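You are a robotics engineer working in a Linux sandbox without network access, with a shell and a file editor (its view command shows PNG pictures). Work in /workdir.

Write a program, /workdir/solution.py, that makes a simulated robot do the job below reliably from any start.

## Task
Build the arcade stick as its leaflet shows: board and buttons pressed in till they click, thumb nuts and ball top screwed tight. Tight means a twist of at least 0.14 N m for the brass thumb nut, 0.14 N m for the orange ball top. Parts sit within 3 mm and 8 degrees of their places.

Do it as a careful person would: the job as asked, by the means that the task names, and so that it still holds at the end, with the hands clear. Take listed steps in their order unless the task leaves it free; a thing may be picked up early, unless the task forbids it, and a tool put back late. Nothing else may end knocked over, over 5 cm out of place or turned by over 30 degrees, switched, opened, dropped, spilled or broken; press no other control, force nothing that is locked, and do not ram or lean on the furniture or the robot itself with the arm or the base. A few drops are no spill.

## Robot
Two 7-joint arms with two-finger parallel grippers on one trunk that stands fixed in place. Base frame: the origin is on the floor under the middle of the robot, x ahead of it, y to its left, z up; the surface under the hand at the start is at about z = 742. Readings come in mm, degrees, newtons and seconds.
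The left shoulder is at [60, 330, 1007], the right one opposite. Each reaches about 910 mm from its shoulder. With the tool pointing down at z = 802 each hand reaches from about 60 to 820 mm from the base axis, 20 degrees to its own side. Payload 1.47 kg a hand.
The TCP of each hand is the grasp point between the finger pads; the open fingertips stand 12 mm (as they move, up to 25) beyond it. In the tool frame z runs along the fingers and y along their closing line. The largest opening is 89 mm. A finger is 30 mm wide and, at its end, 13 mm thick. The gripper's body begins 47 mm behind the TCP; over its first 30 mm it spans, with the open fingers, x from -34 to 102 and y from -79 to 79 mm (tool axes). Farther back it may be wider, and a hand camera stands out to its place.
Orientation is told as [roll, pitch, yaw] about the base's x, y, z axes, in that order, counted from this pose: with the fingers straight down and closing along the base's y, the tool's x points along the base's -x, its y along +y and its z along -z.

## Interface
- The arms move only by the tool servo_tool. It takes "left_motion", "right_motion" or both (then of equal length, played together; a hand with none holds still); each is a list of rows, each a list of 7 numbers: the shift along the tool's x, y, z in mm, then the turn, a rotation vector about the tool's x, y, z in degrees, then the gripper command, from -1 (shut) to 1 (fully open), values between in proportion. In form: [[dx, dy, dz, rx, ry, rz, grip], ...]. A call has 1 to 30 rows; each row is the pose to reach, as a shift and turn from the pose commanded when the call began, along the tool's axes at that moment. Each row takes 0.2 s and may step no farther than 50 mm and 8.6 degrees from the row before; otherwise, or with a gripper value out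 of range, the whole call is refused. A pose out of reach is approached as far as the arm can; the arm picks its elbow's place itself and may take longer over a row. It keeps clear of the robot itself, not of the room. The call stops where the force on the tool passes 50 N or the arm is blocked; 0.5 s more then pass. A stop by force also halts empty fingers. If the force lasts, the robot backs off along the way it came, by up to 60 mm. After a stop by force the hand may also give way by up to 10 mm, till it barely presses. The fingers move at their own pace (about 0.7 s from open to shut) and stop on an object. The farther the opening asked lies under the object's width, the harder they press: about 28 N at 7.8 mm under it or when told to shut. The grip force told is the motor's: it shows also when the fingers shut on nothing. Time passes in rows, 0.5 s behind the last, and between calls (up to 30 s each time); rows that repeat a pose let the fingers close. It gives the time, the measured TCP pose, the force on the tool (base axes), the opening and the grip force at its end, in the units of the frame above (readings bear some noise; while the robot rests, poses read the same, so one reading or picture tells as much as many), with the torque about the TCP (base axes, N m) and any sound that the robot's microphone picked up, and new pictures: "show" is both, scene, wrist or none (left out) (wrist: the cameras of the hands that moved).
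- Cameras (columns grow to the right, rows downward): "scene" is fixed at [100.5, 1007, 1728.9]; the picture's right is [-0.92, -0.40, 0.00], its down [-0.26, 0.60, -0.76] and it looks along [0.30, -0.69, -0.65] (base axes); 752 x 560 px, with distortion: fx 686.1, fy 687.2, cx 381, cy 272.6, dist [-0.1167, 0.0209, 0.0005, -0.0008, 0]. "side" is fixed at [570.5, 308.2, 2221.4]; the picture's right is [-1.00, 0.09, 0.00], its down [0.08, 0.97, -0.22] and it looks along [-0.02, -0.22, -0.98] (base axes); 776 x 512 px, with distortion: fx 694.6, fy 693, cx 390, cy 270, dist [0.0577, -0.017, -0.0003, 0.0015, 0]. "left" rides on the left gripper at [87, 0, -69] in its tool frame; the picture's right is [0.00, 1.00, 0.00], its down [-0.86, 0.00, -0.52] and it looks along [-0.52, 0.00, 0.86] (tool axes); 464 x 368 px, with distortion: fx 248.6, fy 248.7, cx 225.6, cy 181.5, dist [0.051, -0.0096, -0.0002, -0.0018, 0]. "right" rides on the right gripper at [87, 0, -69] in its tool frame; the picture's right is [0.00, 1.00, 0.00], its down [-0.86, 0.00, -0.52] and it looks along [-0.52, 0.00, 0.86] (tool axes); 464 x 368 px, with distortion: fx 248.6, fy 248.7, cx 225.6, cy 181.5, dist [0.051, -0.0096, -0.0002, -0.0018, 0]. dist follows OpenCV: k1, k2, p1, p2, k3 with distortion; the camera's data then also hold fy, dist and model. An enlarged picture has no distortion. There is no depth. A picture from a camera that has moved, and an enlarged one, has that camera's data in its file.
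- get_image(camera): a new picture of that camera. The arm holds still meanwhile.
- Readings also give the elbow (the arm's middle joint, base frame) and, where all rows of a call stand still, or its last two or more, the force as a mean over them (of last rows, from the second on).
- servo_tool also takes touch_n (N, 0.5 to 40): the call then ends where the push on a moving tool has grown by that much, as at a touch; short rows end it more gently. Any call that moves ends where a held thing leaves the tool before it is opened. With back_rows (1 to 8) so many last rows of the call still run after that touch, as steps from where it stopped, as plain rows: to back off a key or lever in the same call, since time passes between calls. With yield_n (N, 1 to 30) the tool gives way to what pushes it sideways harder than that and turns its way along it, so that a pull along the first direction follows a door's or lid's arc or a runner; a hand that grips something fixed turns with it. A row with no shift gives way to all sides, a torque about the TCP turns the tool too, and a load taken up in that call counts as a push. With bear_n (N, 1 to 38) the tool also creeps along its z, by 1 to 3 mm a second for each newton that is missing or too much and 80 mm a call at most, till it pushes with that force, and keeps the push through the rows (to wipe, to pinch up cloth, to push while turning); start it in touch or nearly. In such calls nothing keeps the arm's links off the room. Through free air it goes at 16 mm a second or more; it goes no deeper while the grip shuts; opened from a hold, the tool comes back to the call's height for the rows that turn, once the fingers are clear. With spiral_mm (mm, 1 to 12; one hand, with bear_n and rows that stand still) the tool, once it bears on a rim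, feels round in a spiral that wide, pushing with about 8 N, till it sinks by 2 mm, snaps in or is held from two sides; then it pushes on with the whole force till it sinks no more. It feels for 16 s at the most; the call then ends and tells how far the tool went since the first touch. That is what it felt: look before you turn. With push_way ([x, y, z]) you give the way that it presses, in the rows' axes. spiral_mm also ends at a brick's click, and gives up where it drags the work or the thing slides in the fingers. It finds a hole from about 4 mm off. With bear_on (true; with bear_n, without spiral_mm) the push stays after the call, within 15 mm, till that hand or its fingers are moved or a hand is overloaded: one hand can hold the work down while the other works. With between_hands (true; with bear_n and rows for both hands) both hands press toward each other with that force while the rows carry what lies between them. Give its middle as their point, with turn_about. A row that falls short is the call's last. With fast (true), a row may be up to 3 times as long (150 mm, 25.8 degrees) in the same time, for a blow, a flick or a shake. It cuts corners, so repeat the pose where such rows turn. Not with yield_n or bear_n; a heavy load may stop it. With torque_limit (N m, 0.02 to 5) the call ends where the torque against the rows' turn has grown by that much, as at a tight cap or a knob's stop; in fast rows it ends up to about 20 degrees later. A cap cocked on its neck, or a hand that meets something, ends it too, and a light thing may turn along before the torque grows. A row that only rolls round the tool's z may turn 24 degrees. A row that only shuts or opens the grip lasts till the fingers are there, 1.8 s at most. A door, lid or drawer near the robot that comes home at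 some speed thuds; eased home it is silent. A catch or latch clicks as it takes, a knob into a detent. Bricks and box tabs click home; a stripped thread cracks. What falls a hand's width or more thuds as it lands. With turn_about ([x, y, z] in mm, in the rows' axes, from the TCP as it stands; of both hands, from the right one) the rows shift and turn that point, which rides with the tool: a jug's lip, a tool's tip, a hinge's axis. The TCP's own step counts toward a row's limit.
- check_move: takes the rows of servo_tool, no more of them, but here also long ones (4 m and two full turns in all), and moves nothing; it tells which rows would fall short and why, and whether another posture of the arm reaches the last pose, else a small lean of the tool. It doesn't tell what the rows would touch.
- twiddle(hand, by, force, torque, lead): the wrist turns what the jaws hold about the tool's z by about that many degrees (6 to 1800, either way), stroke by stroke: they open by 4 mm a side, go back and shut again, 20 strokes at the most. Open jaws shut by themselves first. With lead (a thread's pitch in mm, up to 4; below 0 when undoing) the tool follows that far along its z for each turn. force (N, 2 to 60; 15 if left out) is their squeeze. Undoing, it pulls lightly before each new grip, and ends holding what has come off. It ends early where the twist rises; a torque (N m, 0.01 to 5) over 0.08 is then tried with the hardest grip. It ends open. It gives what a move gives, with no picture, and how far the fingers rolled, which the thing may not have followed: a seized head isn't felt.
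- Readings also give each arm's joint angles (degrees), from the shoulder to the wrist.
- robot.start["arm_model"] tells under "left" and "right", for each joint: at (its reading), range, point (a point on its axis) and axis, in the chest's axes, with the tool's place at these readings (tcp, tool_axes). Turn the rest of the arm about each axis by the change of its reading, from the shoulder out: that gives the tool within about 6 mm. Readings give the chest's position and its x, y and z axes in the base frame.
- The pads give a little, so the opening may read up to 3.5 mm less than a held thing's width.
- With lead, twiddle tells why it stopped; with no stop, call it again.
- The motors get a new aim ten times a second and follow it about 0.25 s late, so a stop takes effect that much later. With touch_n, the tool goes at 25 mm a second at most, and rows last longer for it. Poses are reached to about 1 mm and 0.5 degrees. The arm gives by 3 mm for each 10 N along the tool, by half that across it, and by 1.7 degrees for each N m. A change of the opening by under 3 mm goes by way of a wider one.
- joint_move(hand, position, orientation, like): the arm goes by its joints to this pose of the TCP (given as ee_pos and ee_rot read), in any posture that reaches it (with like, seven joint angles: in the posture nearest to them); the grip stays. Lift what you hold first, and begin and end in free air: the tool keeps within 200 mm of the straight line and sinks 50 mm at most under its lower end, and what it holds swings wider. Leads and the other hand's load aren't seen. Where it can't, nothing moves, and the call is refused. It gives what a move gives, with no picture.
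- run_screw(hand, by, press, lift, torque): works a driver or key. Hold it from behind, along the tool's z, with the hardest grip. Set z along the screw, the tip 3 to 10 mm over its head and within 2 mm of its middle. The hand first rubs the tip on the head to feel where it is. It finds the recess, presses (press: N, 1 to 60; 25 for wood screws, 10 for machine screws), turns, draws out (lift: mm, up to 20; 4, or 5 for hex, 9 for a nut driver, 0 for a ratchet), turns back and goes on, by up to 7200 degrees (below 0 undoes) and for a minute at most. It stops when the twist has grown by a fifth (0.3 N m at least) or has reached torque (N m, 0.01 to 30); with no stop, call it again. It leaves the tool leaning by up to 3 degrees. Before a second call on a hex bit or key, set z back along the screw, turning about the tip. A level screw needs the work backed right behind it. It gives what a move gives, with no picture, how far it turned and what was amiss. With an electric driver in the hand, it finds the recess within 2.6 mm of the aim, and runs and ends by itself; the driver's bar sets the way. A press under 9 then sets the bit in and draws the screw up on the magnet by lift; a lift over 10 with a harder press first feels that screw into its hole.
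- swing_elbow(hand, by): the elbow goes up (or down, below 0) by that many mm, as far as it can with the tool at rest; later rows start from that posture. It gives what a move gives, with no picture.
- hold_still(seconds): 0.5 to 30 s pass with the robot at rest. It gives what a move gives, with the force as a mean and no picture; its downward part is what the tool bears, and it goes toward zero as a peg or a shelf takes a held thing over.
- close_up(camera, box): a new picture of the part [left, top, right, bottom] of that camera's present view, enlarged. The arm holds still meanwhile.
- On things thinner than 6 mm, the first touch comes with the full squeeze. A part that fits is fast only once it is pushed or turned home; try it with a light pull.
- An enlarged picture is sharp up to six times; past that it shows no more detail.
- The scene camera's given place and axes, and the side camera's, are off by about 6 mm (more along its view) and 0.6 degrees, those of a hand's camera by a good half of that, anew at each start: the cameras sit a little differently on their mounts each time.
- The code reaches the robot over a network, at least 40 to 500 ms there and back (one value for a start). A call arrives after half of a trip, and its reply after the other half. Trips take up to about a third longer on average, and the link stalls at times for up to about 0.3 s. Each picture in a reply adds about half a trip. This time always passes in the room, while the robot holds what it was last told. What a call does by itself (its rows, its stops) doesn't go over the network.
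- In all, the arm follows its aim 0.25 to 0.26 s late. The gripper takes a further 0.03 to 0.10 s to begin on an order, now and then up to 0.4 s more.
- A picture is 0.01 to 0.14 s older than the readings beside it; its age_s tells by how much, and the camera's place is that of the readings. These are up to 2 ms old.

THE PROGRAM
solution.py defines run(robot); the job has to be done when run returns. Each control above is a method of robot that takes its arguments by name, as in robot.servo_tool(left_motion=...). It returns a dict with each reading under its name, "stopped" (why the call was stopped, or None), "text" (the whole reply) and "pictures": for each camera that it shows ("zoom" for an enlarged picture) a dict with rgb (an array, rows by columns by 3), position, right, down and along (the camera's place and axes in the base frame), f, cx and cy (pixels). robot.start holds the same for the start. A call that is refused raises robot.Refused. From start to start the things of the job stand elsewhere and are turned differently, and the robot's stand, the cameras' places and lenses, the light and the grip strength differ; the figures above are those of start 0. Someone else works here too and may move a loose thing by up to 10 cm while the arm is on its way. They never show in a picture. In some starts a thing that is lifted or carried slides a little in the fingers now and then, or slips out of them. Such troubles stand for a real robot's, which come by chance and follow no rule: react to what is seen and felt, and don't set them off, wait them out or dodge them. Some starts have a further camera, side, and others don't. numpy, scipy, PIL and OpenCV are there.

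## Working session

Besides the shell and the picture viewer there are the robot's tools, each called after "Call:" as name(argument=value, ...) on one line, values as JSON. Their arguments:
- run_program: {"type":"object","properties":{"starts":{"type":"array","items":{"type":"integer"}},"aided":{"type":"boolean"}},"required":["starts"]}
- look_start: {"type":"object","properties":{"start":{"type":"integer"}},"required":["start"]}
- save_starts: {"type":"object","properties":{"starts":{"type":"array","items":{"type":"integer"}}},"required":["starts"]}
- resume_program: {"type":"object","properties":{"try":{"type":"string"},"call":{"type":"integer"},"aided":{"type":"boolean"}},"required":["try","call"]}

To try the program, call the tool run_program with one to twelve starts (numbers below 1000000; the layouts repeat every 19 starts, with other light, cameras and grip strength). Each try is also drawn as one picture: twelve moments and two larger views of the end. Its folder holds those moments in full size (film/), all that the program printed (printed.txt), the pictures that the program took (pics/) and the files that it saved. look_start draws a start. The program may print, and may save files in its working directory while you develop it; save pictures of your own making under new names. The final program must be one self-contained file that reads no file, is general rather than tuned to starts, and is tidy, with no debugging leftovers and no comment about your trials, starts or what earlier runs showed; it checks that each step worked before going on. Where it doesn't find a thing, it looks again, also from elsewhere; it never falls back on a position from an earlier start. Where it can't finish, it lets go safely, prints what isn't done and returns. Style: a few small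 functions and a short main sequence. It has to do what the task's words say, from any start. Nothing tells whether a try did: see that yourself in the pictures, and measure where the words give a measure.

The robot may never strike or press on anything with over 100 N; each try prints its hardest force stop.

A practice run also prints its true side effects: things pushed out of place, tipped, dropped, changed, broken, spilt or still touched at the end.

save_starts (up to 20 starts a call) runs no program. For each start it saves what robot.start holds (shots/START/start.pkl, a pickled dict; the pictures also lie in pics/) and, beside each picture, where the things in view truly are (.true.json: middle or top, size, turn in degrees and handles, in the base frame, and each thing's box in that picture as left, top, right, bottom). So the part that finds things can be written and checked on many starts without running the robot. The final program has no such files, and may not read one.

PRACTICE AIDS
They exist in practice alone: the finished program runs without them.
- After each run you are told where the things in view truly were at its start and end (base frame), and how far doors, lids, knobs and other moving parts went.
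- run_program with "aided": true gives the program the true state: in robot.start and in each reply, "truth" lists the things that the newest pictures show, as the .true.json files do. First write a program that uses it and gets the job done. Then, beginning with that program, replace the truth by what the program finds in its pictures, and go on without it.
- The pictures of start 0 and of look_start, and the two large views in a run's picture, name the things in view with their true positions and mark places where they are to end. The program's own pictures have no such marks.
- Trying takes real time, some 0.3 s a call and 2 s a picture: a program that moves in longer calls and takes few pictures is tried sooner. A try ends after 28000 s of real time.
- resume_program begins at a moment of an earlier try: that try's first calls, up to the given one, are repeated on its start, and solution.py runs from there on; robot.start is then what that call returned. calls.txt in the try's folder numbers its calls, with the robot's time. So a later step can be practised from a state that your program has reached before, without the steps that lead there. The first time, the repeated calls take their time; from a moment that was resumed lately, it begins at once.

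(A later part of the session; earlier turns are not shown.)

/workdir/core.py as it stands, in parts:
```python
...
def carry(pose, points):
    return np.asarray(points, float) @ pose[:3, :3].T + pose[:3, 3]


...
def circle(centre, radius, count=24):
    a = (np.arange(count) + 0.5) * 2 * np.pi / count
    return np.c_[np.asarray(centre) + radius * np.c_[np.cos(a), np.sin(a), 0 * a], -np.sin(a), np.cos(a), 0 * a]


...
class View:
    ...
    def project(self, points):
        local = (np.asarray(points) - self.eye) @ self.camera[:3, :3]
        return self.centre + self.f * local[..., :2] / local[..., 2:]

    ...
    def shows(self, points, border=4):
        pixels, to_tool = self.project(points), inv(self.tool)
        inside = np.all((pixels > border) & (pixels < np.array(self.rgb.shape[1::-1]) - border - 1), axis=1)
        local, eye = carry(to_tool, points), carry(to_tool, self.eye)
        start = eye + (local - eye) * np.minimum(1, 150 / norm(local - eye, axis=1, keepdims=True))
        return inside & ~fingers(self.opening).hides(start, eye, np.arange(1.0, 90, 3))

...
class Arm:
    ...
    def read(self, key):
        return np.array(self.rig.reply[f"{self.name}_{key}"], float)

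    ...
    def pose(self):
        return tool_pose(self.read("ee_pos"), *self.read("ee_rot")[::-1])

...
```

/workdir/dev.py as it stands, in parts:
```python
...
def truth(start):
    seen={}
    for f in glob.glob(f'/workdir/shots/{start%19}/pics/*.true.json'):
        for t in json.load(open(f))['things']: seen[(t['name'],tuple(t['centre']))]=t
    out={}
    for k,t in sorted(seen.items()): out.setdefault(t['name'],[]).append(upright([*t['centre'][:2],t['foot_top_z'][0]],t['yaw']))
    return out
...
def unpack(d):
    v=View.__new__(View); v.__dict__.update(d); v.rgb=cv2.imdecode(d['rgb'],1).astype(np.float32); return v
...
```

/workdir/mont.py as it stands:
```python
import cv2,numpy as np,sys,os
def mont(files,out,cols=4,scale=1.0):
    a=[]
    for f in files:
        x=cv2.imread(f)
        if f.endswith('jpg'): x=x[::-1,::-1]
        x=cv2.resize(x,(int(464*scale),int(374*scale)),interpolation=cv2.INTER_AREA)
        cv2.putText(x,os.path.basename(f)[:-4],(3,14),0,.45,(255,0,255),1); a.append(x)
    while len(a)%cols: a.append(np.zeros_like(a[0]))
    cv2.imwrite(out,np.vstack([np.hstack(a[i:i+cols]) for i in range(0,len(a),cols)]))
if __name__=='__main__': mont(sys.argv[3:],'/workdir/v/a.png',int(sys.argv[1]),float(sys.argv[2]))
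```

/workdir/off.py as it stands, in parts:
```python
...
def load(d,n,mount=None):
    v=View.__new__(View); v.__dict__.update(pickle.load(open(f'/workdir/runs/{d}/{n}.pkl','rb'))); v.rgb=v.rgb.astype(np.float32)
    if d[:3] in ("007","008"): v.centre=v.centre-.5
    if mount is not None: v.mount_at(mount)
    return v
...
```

View /workdir/runs/014_start17/film.png

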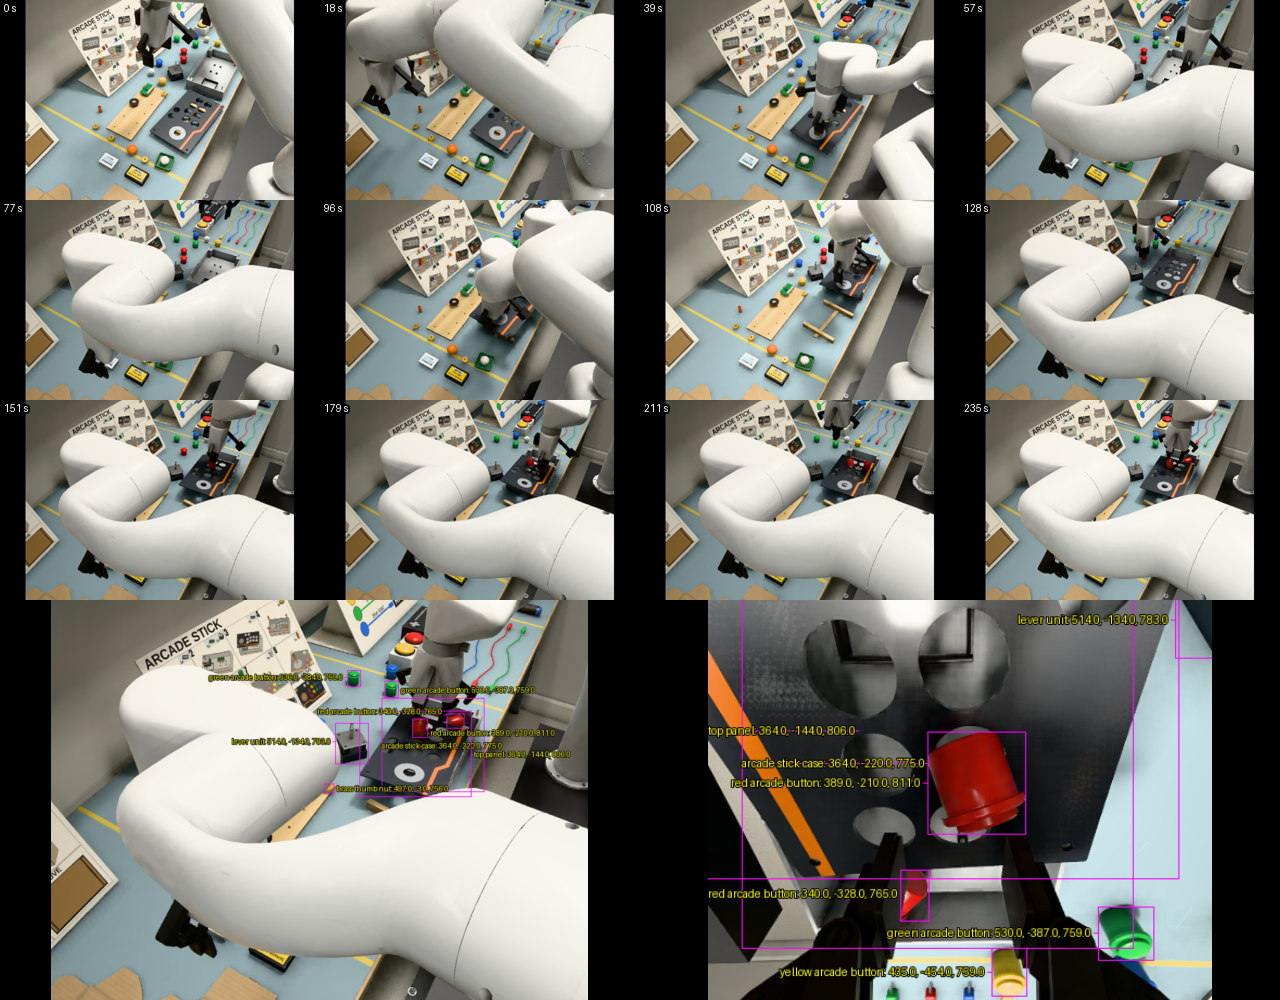

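```bash
cd /workdir && for n in 085 087 093 105 106 108 109 112 113; do python3 -c "
import json;d=json.load(open('runs/014_start17/pics/${n}_zoom.json'));print('$n',d.get('position'),d.get('time_s'))"; done; python3 mont.py 4 0.8 runs/014_start17/pics/{105,106,108,109,112,113,118,119}_zoom.png; f(){ sed -n '/calibrated/,$p' runs/014_start$1/log.txt | sed 's/the force on the tool changed.*/TOUCH/; s/  */ /g' | cut -c1-190; }; f 0 | grep -A1 twiddle; f 2 | tail -n +12
```

```text
085 [415.8, 51.5, 899.8] None
087 [389.4, -1.3, 1094.6] None
093 [273.0, -218.4, 1078.8] None
105 [278.5, 169.2, 928.8] None
106 [257.1, -11.5, 926.2] None
108 [277.3, -61.9, 927.2] None
109 [275.3, -240.8, 927.0] None
112 [280.0, -62.6, 894.3] None
113 [279.8, -241.3, 897.1] None
twiddle [494] t 326.3 [370.1 -81.4 856.9] [ 0. -0.3 0.2] F [0.2 0.2 0. ] T [0.02 0.01 0.02] open 50.7 0.0 fingers rolled: 720.0 | strokes: 5
ball at [-81.14 -4.56 31.87] yaw 0.0 tilt 0.0 0.7833333333333333
twiddle [611] t 385.0 [369.9 -82.5 857.7] [-0.1 -0.6 61.2] F [ 0.4 0.4 -0.4] T [-0.02 -0.02 -0.02] open 51.3 0.0 fingers rolled: 679.0 | strokes: 6 | stopped: the twist at the wrist rose to 
ball at [-80.34 -4.62 30.35] yaw 0.0 tilt 0.0 0.9833333333333333
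over [ 385.33 -177.99 845.5 ] yaw -86.7 tilt 0.8 0.7876823338735819 in case [ -2.96 1.92 103.5 ] yaw 0.8 tilt 0.8
near [ 383.13 -181.66 811.11] yaw -87.4 tilt 0.3 0.8224755700325733 in case [ 0.6 -0.43 69.11] yaw 0.2 tilt 0.3
down l [174] t 103.8 [379.3 -95.1 807.4] [-5.1 -0.1 2.2] F [0. 0.4 0. ] T [0.01 0. 0.01] open 88.6 0.5 stopped in row 6 (left hand): TOUCH
down r [174] t 103.8 [ 386.2 -267.9 808.2] [3.8 0. 1.8] F [ 0.3 -1.8 -1.1] T [0.04 0.04 0.01] open 88.9 0.1 stopped in row 6 (left hand): TOUCH
placed [ 383.42 -181.39 791.9 ] yaw -87.9 tilt 0.0 0.7913223140495868 in case [ 0.35 -0.13 49.9 ] yaw -0.3 tilt 0.0
nut [ 580.25 -119.02 742. ] yaw 37.0 tilt 0.0 0.46
at grasp [196] t 122.6 [ 578.8 -119. 770.8] [0.1 0.3 0.2] F [ 0.1 -0.3 0.4] T [ 0.01 -0.01 0.01] open 35.6 0.1 
shut [198] t 123.9 [ 579.4 -119. 770.8] [0.1 0.3 0.2] F [ 0.9 0.2 -0.1] T [-0.05 -0.02 0.03] open 22.1 28.0 
lifted [199] t 125.2 [ 580. -119.6 796. ] [0.1 0.3 0.1] F [-0.1 -1.2 -0.5] T [ 0.02 0.03 -0.02] open 22.1 27.9 
nut held [-1. -0.07 28.8 ] [-1.14 0.17 28.71] [-0.9 0.36 -0. ] 0.45
panel [ 383.38 -181.42 792. ] yaw -87.9 tilt 0.0 0.85
above [216] t 136.1 [ 454.5 -296.1 839.8] [ 0. 0. -29.6] F [ 0.1 0.2 -0.9] T [0.01 0.03 0. ] open 22.1 28.3 
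bear [219] t 138.4 [ 455. -296.1 831.5] [ 0. 0. -29.6] F [-0.5 0.4 -1. ] T [ 0.01 -0.02 -0.01] open 22.1 28.1 
nut at [117.7 68.38 10.79] yaw 95.1 tilt 0.8
bear [226] t 140.7 [ 454.7 -296.6 828.4] [ -0.1 0.1 -29.6] F [-3.8 -0.5 9. ] T [ 0.02 0.04 -0.01] open 21.4 27.8 
nut at [118.21 68. 7.68] yaw 95.1 tilt 0.7
start [229] t 142.1 [ 455.5 -296.1 828.2] [ 0. 0. -89.5] F [-1. 0.9 6.3] T [0.03 0.02 0.02] open 21.4 27.0 
stroke 0 [244] t 149.0 [ 455.6 -296.7 827.3] [-0.1 0.4 90.8] F [ 0.7 -5.5 1.1] T [-0.1 0.05 0.01] open 21.3 15.5 
 back [ 455.9 -295. 827.8] [ 95.6 -13.2 -91.3 141.9 -21.1 39.9 -129.6]
stroke 1 [259] t 156.7 [ 454.9 -297.7 827. ] [ 0. -0.3 90.8] F [-0.7 3.2 0.2] T [0.05 0. 0.06] open 21.5 13.9 
 back [ 455.6 -297.7 827.4] [ 70.1 -0.4 -65.5 143.1 -0.6 36.8 -145. ]
stroke 2 [276] t 163.8 [ 455. -296.2 826.5] [ 0.4 0.1 90.8] F [-2. 0.9 0.7] T [-0.02 0.03 0.02] open 21.4 16.4 
 back [ 455.3 -297.2 827.2] [ 49.2 -0.2 -44.4 143. -0.3 37.1 -145.2]
stroke 3 [293] t 170.7 [ 454.8 -296.9 826.5] [ 0.4 0. 90.9] F [-1.7 0. -0.5] T [0.02 0.01 0.03] open 21.2 16.0 
 back [ 455.4 -296.5 826.2] [ 34.7 0.2 -29.8 142.8 -0.2 37.2 -145.1]
stroke 4 [300] t 175.3 [ 455. -297.6 826.4] [ -0.3 0. -30.1] F [-0.7 0. -0.1] T [ 0.05 0.03 -0.05] open 21.4 10.9 stopped in row 2 (right hand): the torque grew by the amount asked; the comm
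nut at [118.53 66.87 5.68] yaw -0.0 tilt 0.1 0.5844155844155844
twiddle [417] t 215.3 [ 455. -297. 824.2] [ 1. 0. 149.2] F [ 0. 0. -0.7] T [ 0.02 -0.03 -0.01] open 32.6 0.1 fingers rolled: 720.0 | strokes: 5
turn 0 [430] t 218.1 [ 455. -297.1 824.3] [ 0.9 0. 145.5] F [ 0.7 -0.2 0.2] T [ 0.01 0. -0.03] open 21.3 27.7 
turn 1 [437] t 219.6 [ 455. -297.1 824.2] [ 0.9 0. 141.4] F [-0.8 -2.8 1.4] T [ 0.03 -0.02 0.01] open 21.3 28.5 
turn 2 [445] t 221.1 [ 455. -297.2 824.2] [ 0.8 -0.1 137.4] F [-4.3 -0.3 0.3] T [ 0.06 -0.09 0.03] open 21.3 27.5 
turn 3 [453] t 222.6 [ 455.1 -297.2 824.2] [ 0.9 -0.1 133.2] F [-2.7 1.3 -0.1] T [ 0.06 -0.06 -0.01] open 21.3 28.0 
turn 4 [461] t 224.1 [ 455. -297.1 824.2] [ 0.9 0.4 129.2] F [-0.8 -0.3 0.3] T [-0.02 -0.02 0.02] open 21.3 28.1 
turn 5 [468] t 225.5 [ 455. -297.1 824.2] [ 0.8 0.3 125.4] F [ 0.4 0.8 -1. ] T [ 0.02 -0.01 -0.03] open 21.3 27.8 
turn 6 [476] t 227.0 [ 455. -297.2 824.2] [ 0.8 0.3 121.6] F [-0.1 -0.2 0.3] T [0.01 0.02 0.01] open 21.3 28.1 
turn 7 [483] t 228.5 [ 455. -297.2 824.2] [ 0.8 0.4 117.5] F [-0.3 -0.2 -0.8] T [ 0.02 -0.01 -0.02] open 21.3 28.0 
turn 8 [490] t 230.0 [ 455. -297.2 824.2] [ 0.8 0.4 113.5] F [ 0.8 -0.9 -0.5] T [ 0. 0. -0.03] open 21.3 27.8 
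turn 9 [496] t 231.5 [ 455. -297.2 824.2] [ 0.8 0.4 109.6] F [ 0.1 -0.7 -1. ] T [ 0.01 -0.01 0. ] open 21.3 28.3 
turn 10 [504] t 233.1 [ 455. -297.2 824.1] [ 0.8 0.4 105.3] F [-0.3 -0.5 0.6] T [-0.01 0.01 0.04] open 21.3 28.2 
turn 11 [516] t 235.3 [ 454.9 -297. 824.1] [ 0.7 1. 101.5] F [-1. 2.1 -1.3] T [ 0.03 -0.07 -0.03] open 21.3 27.5 
turn 12 [524] t 236.8 [ 454.9 -297. 824.1] [ 0.7 1. 97.6] F [-0.6 -0.1 -0.4] T [0.01 0. 0.01] open 21.3 27.8 
turn 13 [532] t 238.3 [ 454.9 -297.1 824.1] [ 0.7 1. 93.5] F [-2.8 0.9 -0.1] T [-0.03 -0.08 0.02] open 21.3 27.1 
panel [ 382.62 -182.11 792. ] yaw -88.3 tilt 0.0 0.8260869565217391
end [539] t 241.7 [ 453.9 -296.8 884.3] [ 0.6 1. 93.5] F [0.5 0.3 0.1] T [0.01 0. 0.01] open 34.4 0.0 
```

View /workdir/v/a.png

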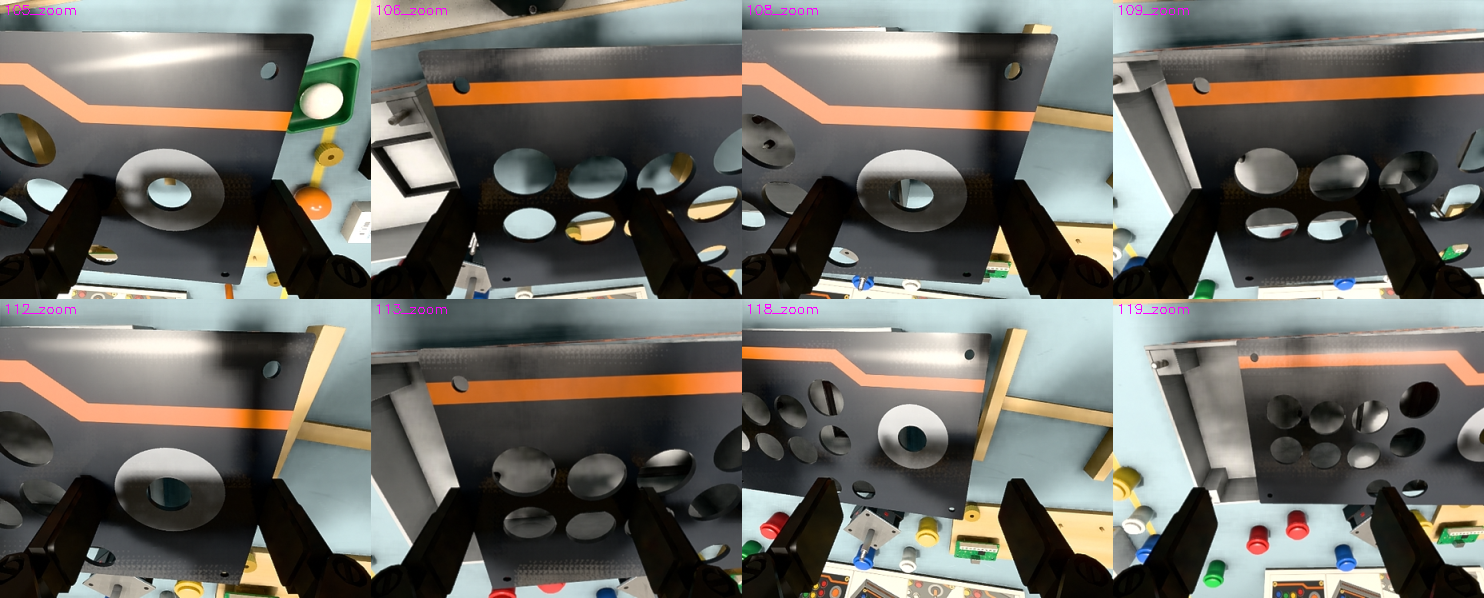

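```bash
cd /workdir && f(){ sed -n '/calibrated/,$p' runs/014_start$1/log.txt | sed 's/the force on the tool changed.*/TOUCH/; s/  */ /g' | cut -c1-170; }; f 5 | tail -n +2; f 12 | tail -n +2 | head -6; python3 mont.py 5 0.8 runs/014_start5/00[23]*.jpg runs/014_start12/00[12]*.jpg runs/014_start0/*ball.jpg runs/014_start0/*end.jpg runs/014_start1[013]/00[1235]*.jpg
```

```text
case [ 362.84 -236.28 742. ] yaw 84.7 tilt 0.0 0.65
wall [142] t 85.8 [ 284.3 -229.1 783.8] [ 0.1 0. -95.3] F [2.7 0.4 0.3] T [ 0. -0.06 0.03] open 2.8 20.5 
lifted [146] t 89.0 [ 283.4 -228.4 803.3] [ -0.2 -0.1 -95.5] F [ -0.6 -1.2 -10.3] T [ 0.22 0.67 -0.05] open 6.4 22.7 
case [ 364.25 -242.15 747.69] yaw 84.2 tilt 3.4 0.39730639730639733
turn 1 [153] t 92.9 [ 298.7 -189.1 873.1] [ -0.1 0.3 -124.9] F [ 0.1 3. -7.1] T [0.21 0.12 0.22] open 6.9 22.8 
turn 2 [155] t 94.5 [ 326.5 -163.9 870.4] [ 0.1 -0.6 -155.5] F [ 0. 0.6 -8.4] T [0.16 0.03 0.3 ] open 6.5 23.0 
turn 3 [157] t 96.0 [ 369.8 -156.2 872.6] [ 0.5 -0.1 174.1] F [ 2. 0.4 -7. ] T [ 0.11 -0.18 0.4 ] open 5.3 21.9 
turn 4 [159] t 97.4 [ 406.9 -170.9 871. ] [ 0.4 -0.1 144.6] F [ 2.3 -1.1 -7.1] T [ 0.04 -0.12 0.35] open 4.8 21.7 
turn 5 [161] t 98.9 [ 431. -201.2 870.7] [ 1.1 0.1 114.3] F [-1. -1.3 -7.5] T [-0.04 -0.17 0.25] open 4.5 21.9 
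turn 6 [163] t 100.3 [ 439.1 -241.5 870.9] [ 0.6 -0.1 84.9] F [-0.6 -2.1 -7.2] T [-0.13 -0.04 0.51] open 4.5 21.2 
case [ 355.18 -224.18 823.56] yaw -95.5 tilt 9.0 0.14028776978417265
down [167] t 102.1 [ 441.1 -242.1 863.8] [ 0.1 -0.2 84.1] F [-2.2 -0.9 -7.7] T [0.04 0.04 0.2 ] open 3.4 21.1 stopped in row 4 (right hand): TOUCH
end [169] t 104.9 [ 443.3 -241.9 945. ] [ 0. -0.3 84.5] F [ 0.2 0. -0.2] T [-0.04 0.02 -0.01] open 19.9 0.1 
(-15, 0, np.float64(17.27991116742924))
in [138] t 91.8 [280.5 190. 833.2] [ 0. 20.1 97.1] F [0.2 1. 0.8] T [ 0. 0.01 -0.02] open 83.9 0.0 left hand out of reach, approached as far as the arm can: row 6 (row 6:
shut [140] t 93.5 [280.5 190. 833.3] [ 0. 20.1 97.1] F [-0.1 -0.1 0.5] T [0.02 0. 0.03] open 0.0 20.4 
lifted [142] t 95.5 [280.3 189.8 848.4] [ 0. 20.1 97.1] F [-1.1 0.1 0.5] T [0. 0. 0.01] open 0.0 20.4 
panel [323.39 186.88 761.62] yaw -82.7 tilt 0.1 0.8545454545454545
turn 1 [149] t 99.7 [299.8 150.5 908.5] [ -0.1 20.2 157. ] F [-0.6 -0.6 -0.2] T [-0.01 -0.01 -0.01] open 0.0 20.2 
```

View /workdir/v/a.png

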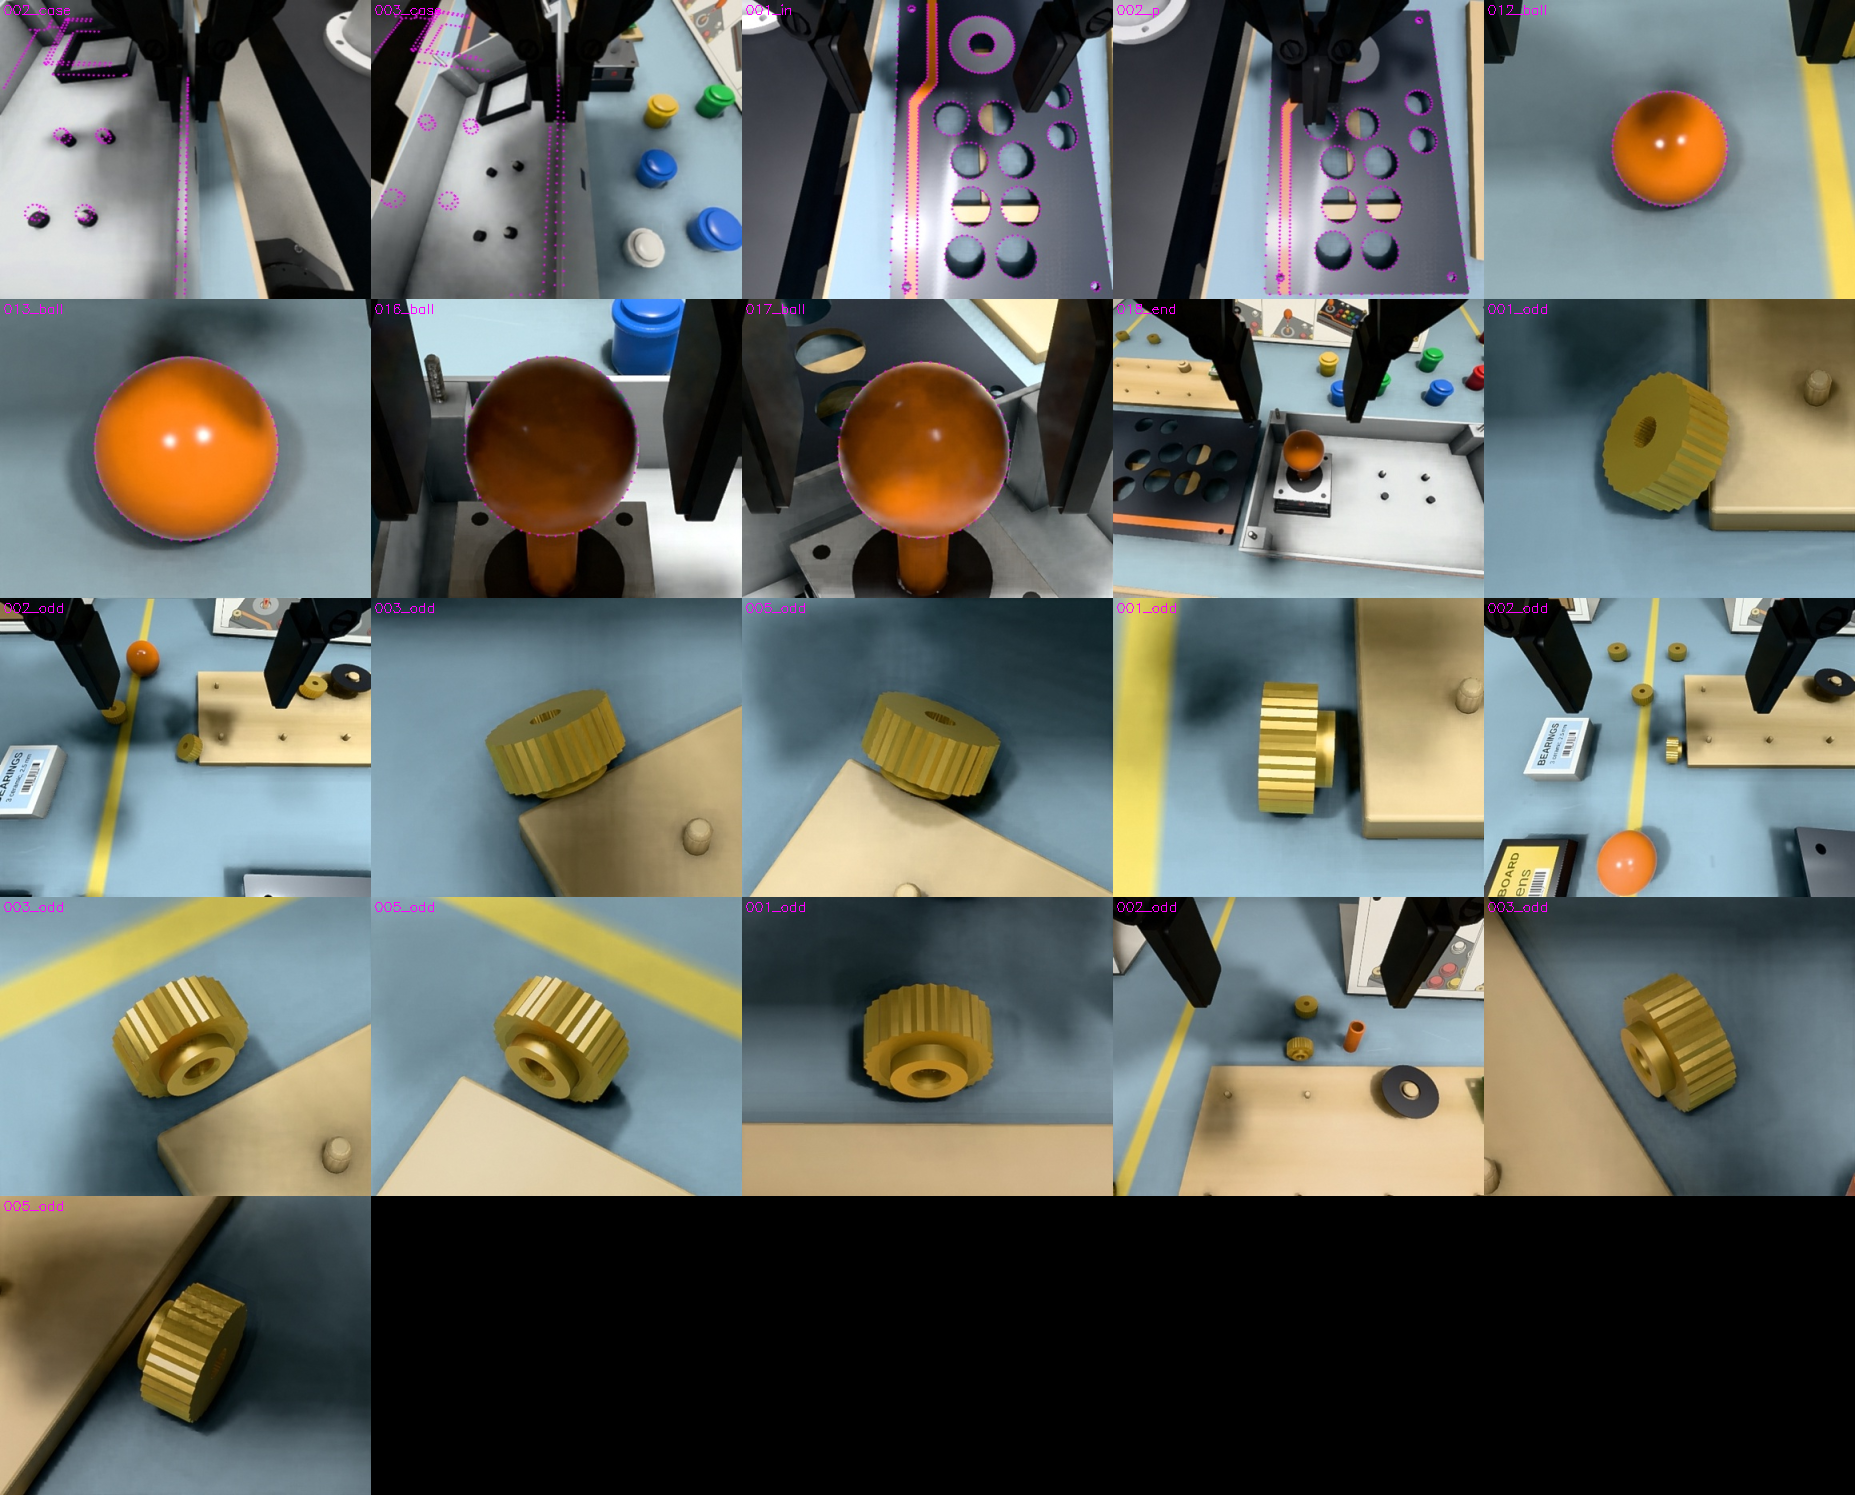

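```bash
cd /workdir
f(){ sed -n '/calibrated/,$p' runs/014_start$1/log.txt | sed 's/the force on the tool changed.*/TOUCH/; s/T \[[^]]*\] open/open/; s/  */ /g' | cut -c1-200; }; f 17 | grep -v press | tail -n 14; grep -h "out of reach" runs/014_*/log.txt | cut -c1-700 | head -3; grep -n "heard" runs/014_*/log.txt | cut -c1-220 | head
```

```text
rests at [-10.95 -32.42 -11.24] yaw 0.0 tilt 0.0 0.05555555555555555
rests at [-13.59 -32.42 -23.97] yaw 0.0 tilt 0.1 0.14857142857142858
button [ 434.26 -453.41 742. ] yaw -140.1 tilt 0.0 0.64
at grasp [319] t 203.7 [ 404. -361. 848.5] [-4.5 0. -3.5] F [-0.2 0.2 0.1] open 46.7 0.0 right hand out of reach, approached as far as the arm can: row 3 (row 3: joint 3, 7 at its end (1 is at the sho
shut [321] t 205.0 [ 404. -360.9 848.6] [-4.5 -0.1 -3.5] F [0.6 0.8 0.7] open 0.0 16.2 
lifted [322] t 206.3 [ 403.9 -360.2 872.6] [-5. -0.2 -4. ] F [ 0. -0.6 -0.9] open 0.0 16.0 
button held [-35.66 -81.84 113.43] [-34.19 -82.04 113.5 ] [-0.36 2.03 -0.16] 0.08
panel [ 363.04 -219.29 792. ] yaw -91.5 tilt 0.0 0.25
above [336] t 214.1 [ 463.6 -211.5 911.4] [ 0.2 -0.1 -89.9] F [0.1 0.5 1. ] open 0.0 16.4 
touch [340] t 216.5 [ 463.1 -211.7 892.3] [ -0.3 0. -89.9] F [ 0.1 0.2 -0.1] open 0.0 16.1 
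button at [ 26.29 18.16 -12.77] yaw -135.0 tilt 5.0
rests at [ 29.64 18.21 -28.15] yaw -0.0 tilt 0.2 0.17679558011049723
rests at [ 32.58 20.96 -38.06] yaw -0.0 tilt 0.6 0.10614525139664804
end [374] t 234.6 [ 381.1 -246.6 835.8] [ -0.1 -0.1 -90. ] F [-0.5 -0.1 0.6] open 44.7 0.2 
in [138] t 91.8 [280.5 190.  833.2] [ 0.  20.1 97.1] F [0.2 1.  0.8] T [ 0.    0.01 -0.02] open 83.9 0.0 left hand out of reach, approached as far as the arm can: row 6 (row 6: the arm would meet the robot's body; short by 6.0 mm and 0.0 degrees)
at grasp [319] t 203.7 [ 404.  -361.   848.5] [-4.5  0.  -3.5] F [-0.2  0.2  0.1] T [ 0.04 -0.02 -0.01] open 46.7 0.0 right hand out of reach, approached as far as the arm can: row 3 (row 3: joint 3, 7 at its end (1 is at the shoulder); short by 6.0 mm and 1.0 degrees)
```

```bash
cd /workdir
cat > offl.py <<'EOF'
import os
os.makedirs('/tmp/w',exist_ok=True); os.chdir('/tmp/w')
exec(open('/workdir/core.py').read()); exec(open('/workdir/dev.py').read())
os.chdir('/workdir')
def survey(s,cal=True):
    S=pickle.load(open(glob.glob(f'/workdir/runs/01[45]_start{s}/survey.pkl')[0],'rb'))
    V=[unpack(d) for d in S['views']]
    if cal:
        for v in V: v.camera=v.tool@S['mounts'][v.arm]
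    return S,V
def ortho(v,z=742,step=1.5):
    X,Y=np.meshgrid(np.arange(900,200,-step),np.arange(600,-650,-step),indexing='ij')
    pts=np.stack([X,Y,0*X+z],-1); px=v.project(pts)
    return cv2.remap(v.rgb,np.float32(px),None,cv2.INTER_LINEAR,borderValue=(np.nan,)*3)
EOF
python3 - <<'EOF'
exec(open('/workdir/offl.py').read())
S,V=survey(4)
full=[v for v in V if v.box==(0,0,1,1)]
im=np.vstack([np.hstack([v.rgb[::-1,::-1] for v in [full[i] for i in r]]) for r in ([6,4,7,5],[0,2,1,3])])
z=[v for v in V if v.box!=(0,0,1,1)]
im=np.vstack([im,np.hstack([v.rgb[::-1,::-1] for v in z[24:28]])])
cv2.imwrite('v/a.png',im[...,::-1])
EOF
```

```text
[ WARN:0@0.779] global loadsave.cpp:1063 imwrite_ Unsupported depth image for selected encoder is fallbacked to CV_8U.
```

View /workdir/v/a.png

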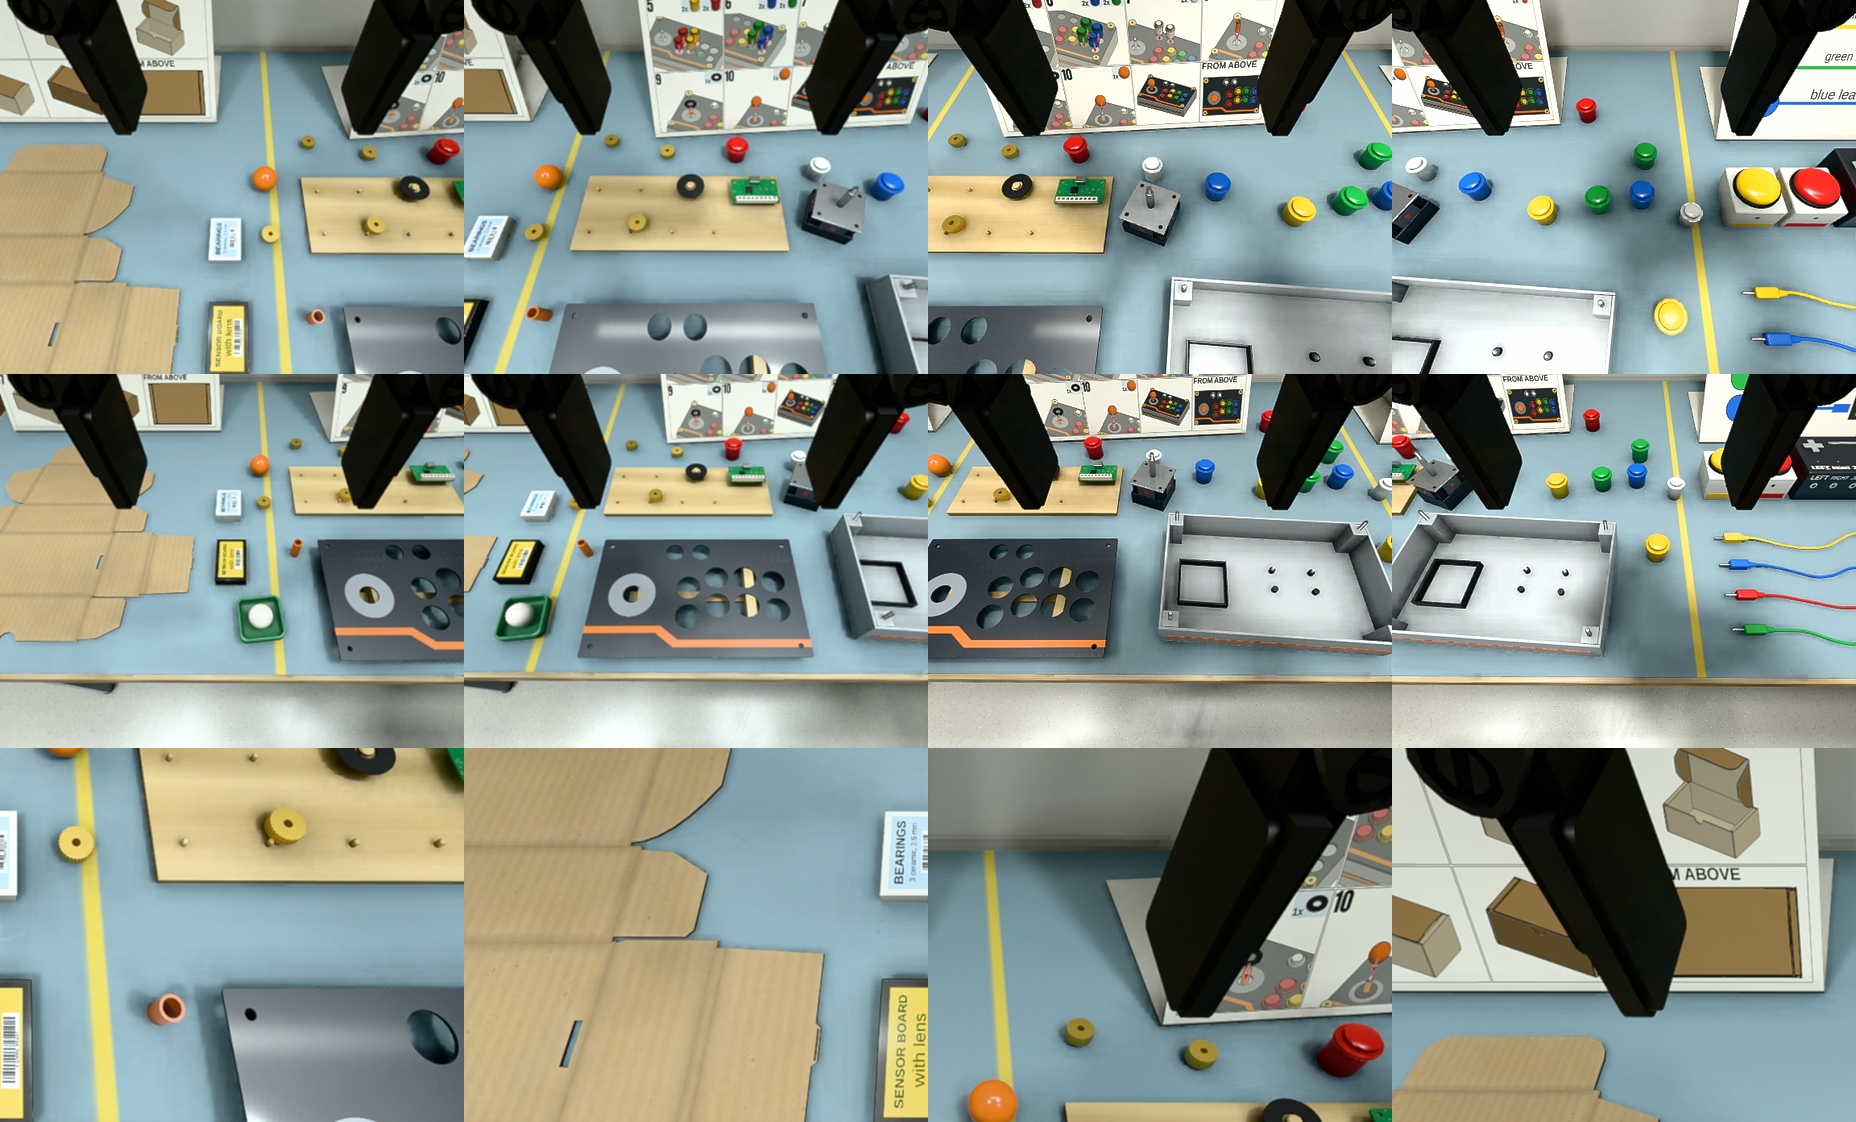

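```bash
cd /workdir && cat > t4.py <<'EOF'
exec(open('/workdir/offl.py').read())
import warnings; warnings.simplefilter('ignore')
rows={}; mos=[]
for s in [17,2,0,5,12,10,11,13,4,9,15,1]:
    S,V=survey(s); V=[v for v in V if v.box==(0,0,1,1)]; T=truth(s)
    for v in V:
        r,g,b=np.moveaxis(v.rgb+8,-1,0); m=(b>r*1.08)&(b<r*1.6)&(g>r*1.04)&(g>90)
        mat=np.median(v.rgb[m],0); rows.setdefault('mat',[]).append([*np.log((mat[[0,2]]+8)/(mat[1]+8)),mat[1],m.mean()])
        for n,h,r_ in [('brass thumb nut',12,7),('yellow arcade button',31,7),('red arcade button',31,7),('green arcade button',31,7),('orange shaft sleeve',18,1),('black dust washer',2,13),('green encoder board',2,6),('lever unit',42,18)]:
            for p in T.get(n,[]):
                pts=carry(p,circle((0,0,h),r_,12)[:,:3])
                if v.shows(pts).all():
                    c=np.median(cv2.remap(v.rgb,np.float32(v.project(pts))[None],None,cv2.INTER_LINEAR)[0],0)
                    rows.setdefault(n,[]).append([*np.log((c[[0,2]]+8)/(c[1]+8)),c[1]/mat[1],cv2.cvtColor(np.float32(c)[None,None],cv2.COLOR_RGB2HSV)[0,0,0]])
    O=[]
    for v in V:
        X,Y=np.meshgrid(np.arange(900,200,-2.5),np.arange(600,-650,-2.5),indexing='ij'); pts=np.stack([X,Y,0*X+755],-1)
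        o=ortho(v,755,2.5); ok=v.shows(pts[::4,::4].reshape(-1,3)).reshape(pts[::4,::4].shape[:2]); ok=cv2.resize(ok.astype(np.uint8),o.shape[1::-1],interpolation=cv2.INTER_NEAREST)>0
        o[~ok]=np.nan; O.append(o)
    mos.append(np.nan_to_num(np.nanmedian(O,0)))
for k,r in rows.items(): print(k,len(r),*np.percentile(r,[2,20,50,80,98],axis=0).T.round(2))
cv2.imwrite('v/a.png',np.vstack([np.hstack(mos[i:i+3]) for i in range(0,12,3)])[...,::-1].astype(np.uint8))
EOF
python3 t4.py
```

```text
mat 96 [-0.21 -0.19 -0.17 -0.14 -0.1 ] [-0.02  0.03  0.06  0.09  0.13] [132.6 157.  172.5 187.  214.3] [0.06 0.33 0.39 0.45 0.55]
brass thumb nut 177 [0.01 0.12 0.15 0.2  0.26] [-1.15 -0.88 -0.7  -0.55 -0.15] [0.61 0.75 0.9  1.14 1.41] [39.05 42.42 44.9  46.95 57.7 ]
orange shaft sleeve 45 [0.41 0.56 0.62 0.66 0.92] [-1.95 -1.62 -1.35 -1.01 -0.47] [0.17 0.41 0.51 0.55 0.77] [18.61 24.85 27.92 29.12 30.21]
black dust washer 59 [-0.13 -0.08 -0.03  0.05  0.17] [-0.13 -0.04  0.03  0.1   0.2 ] [0.11 0.2  0.27 0.38 0.65] [ 19.7   38.03 211.17 231.69 328.48]
green encoder board 59 [-1.55 -1.32 -1.07 -0.76 -0.43] [-0.61 -0.55 -0.49 -0.42 -0.29] [0.58 0.75 0.8  0.86 1.01] [129.23 139.71 145.08 148.65 151.88]
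yellow arcade button 75 [0.06 0.11 0.15 0.19 0.27] [-2.5  -1.16 -0.65 -0.49 -0.4 ] [0.95 1.11 1.19 1.26 1.41] [40.17 42.38 46.28 48.66 54.17]
red arcade button 81 [0.8  1.12 1.39 1.67 1.9 ] [-0.48 -0.2  -0.07 -0.03  0.03] [0.11 0.22 0.31 0.45 0.54] [  0.25   1.08   1.9    3.34 359.75]
green arcade button 72 [-1.74 -1.6  -1.46 -1.32 -0.76] [-0.99 -0.89 -0.82 -0.75 -0.55] [0.76 1.01 1.18 1.26 1.37] [129.58 132.69 136.03 138.63 139.89]
lever unit 36 [-0.07 -0.05 -0.01  0.    0.08] [-0.09 -0.03 -0.    0.04  0.07] [0.63 0.74 0.87 1.07 1.47] [ 24.89  47.27 167.86 208.88 236.76]
```

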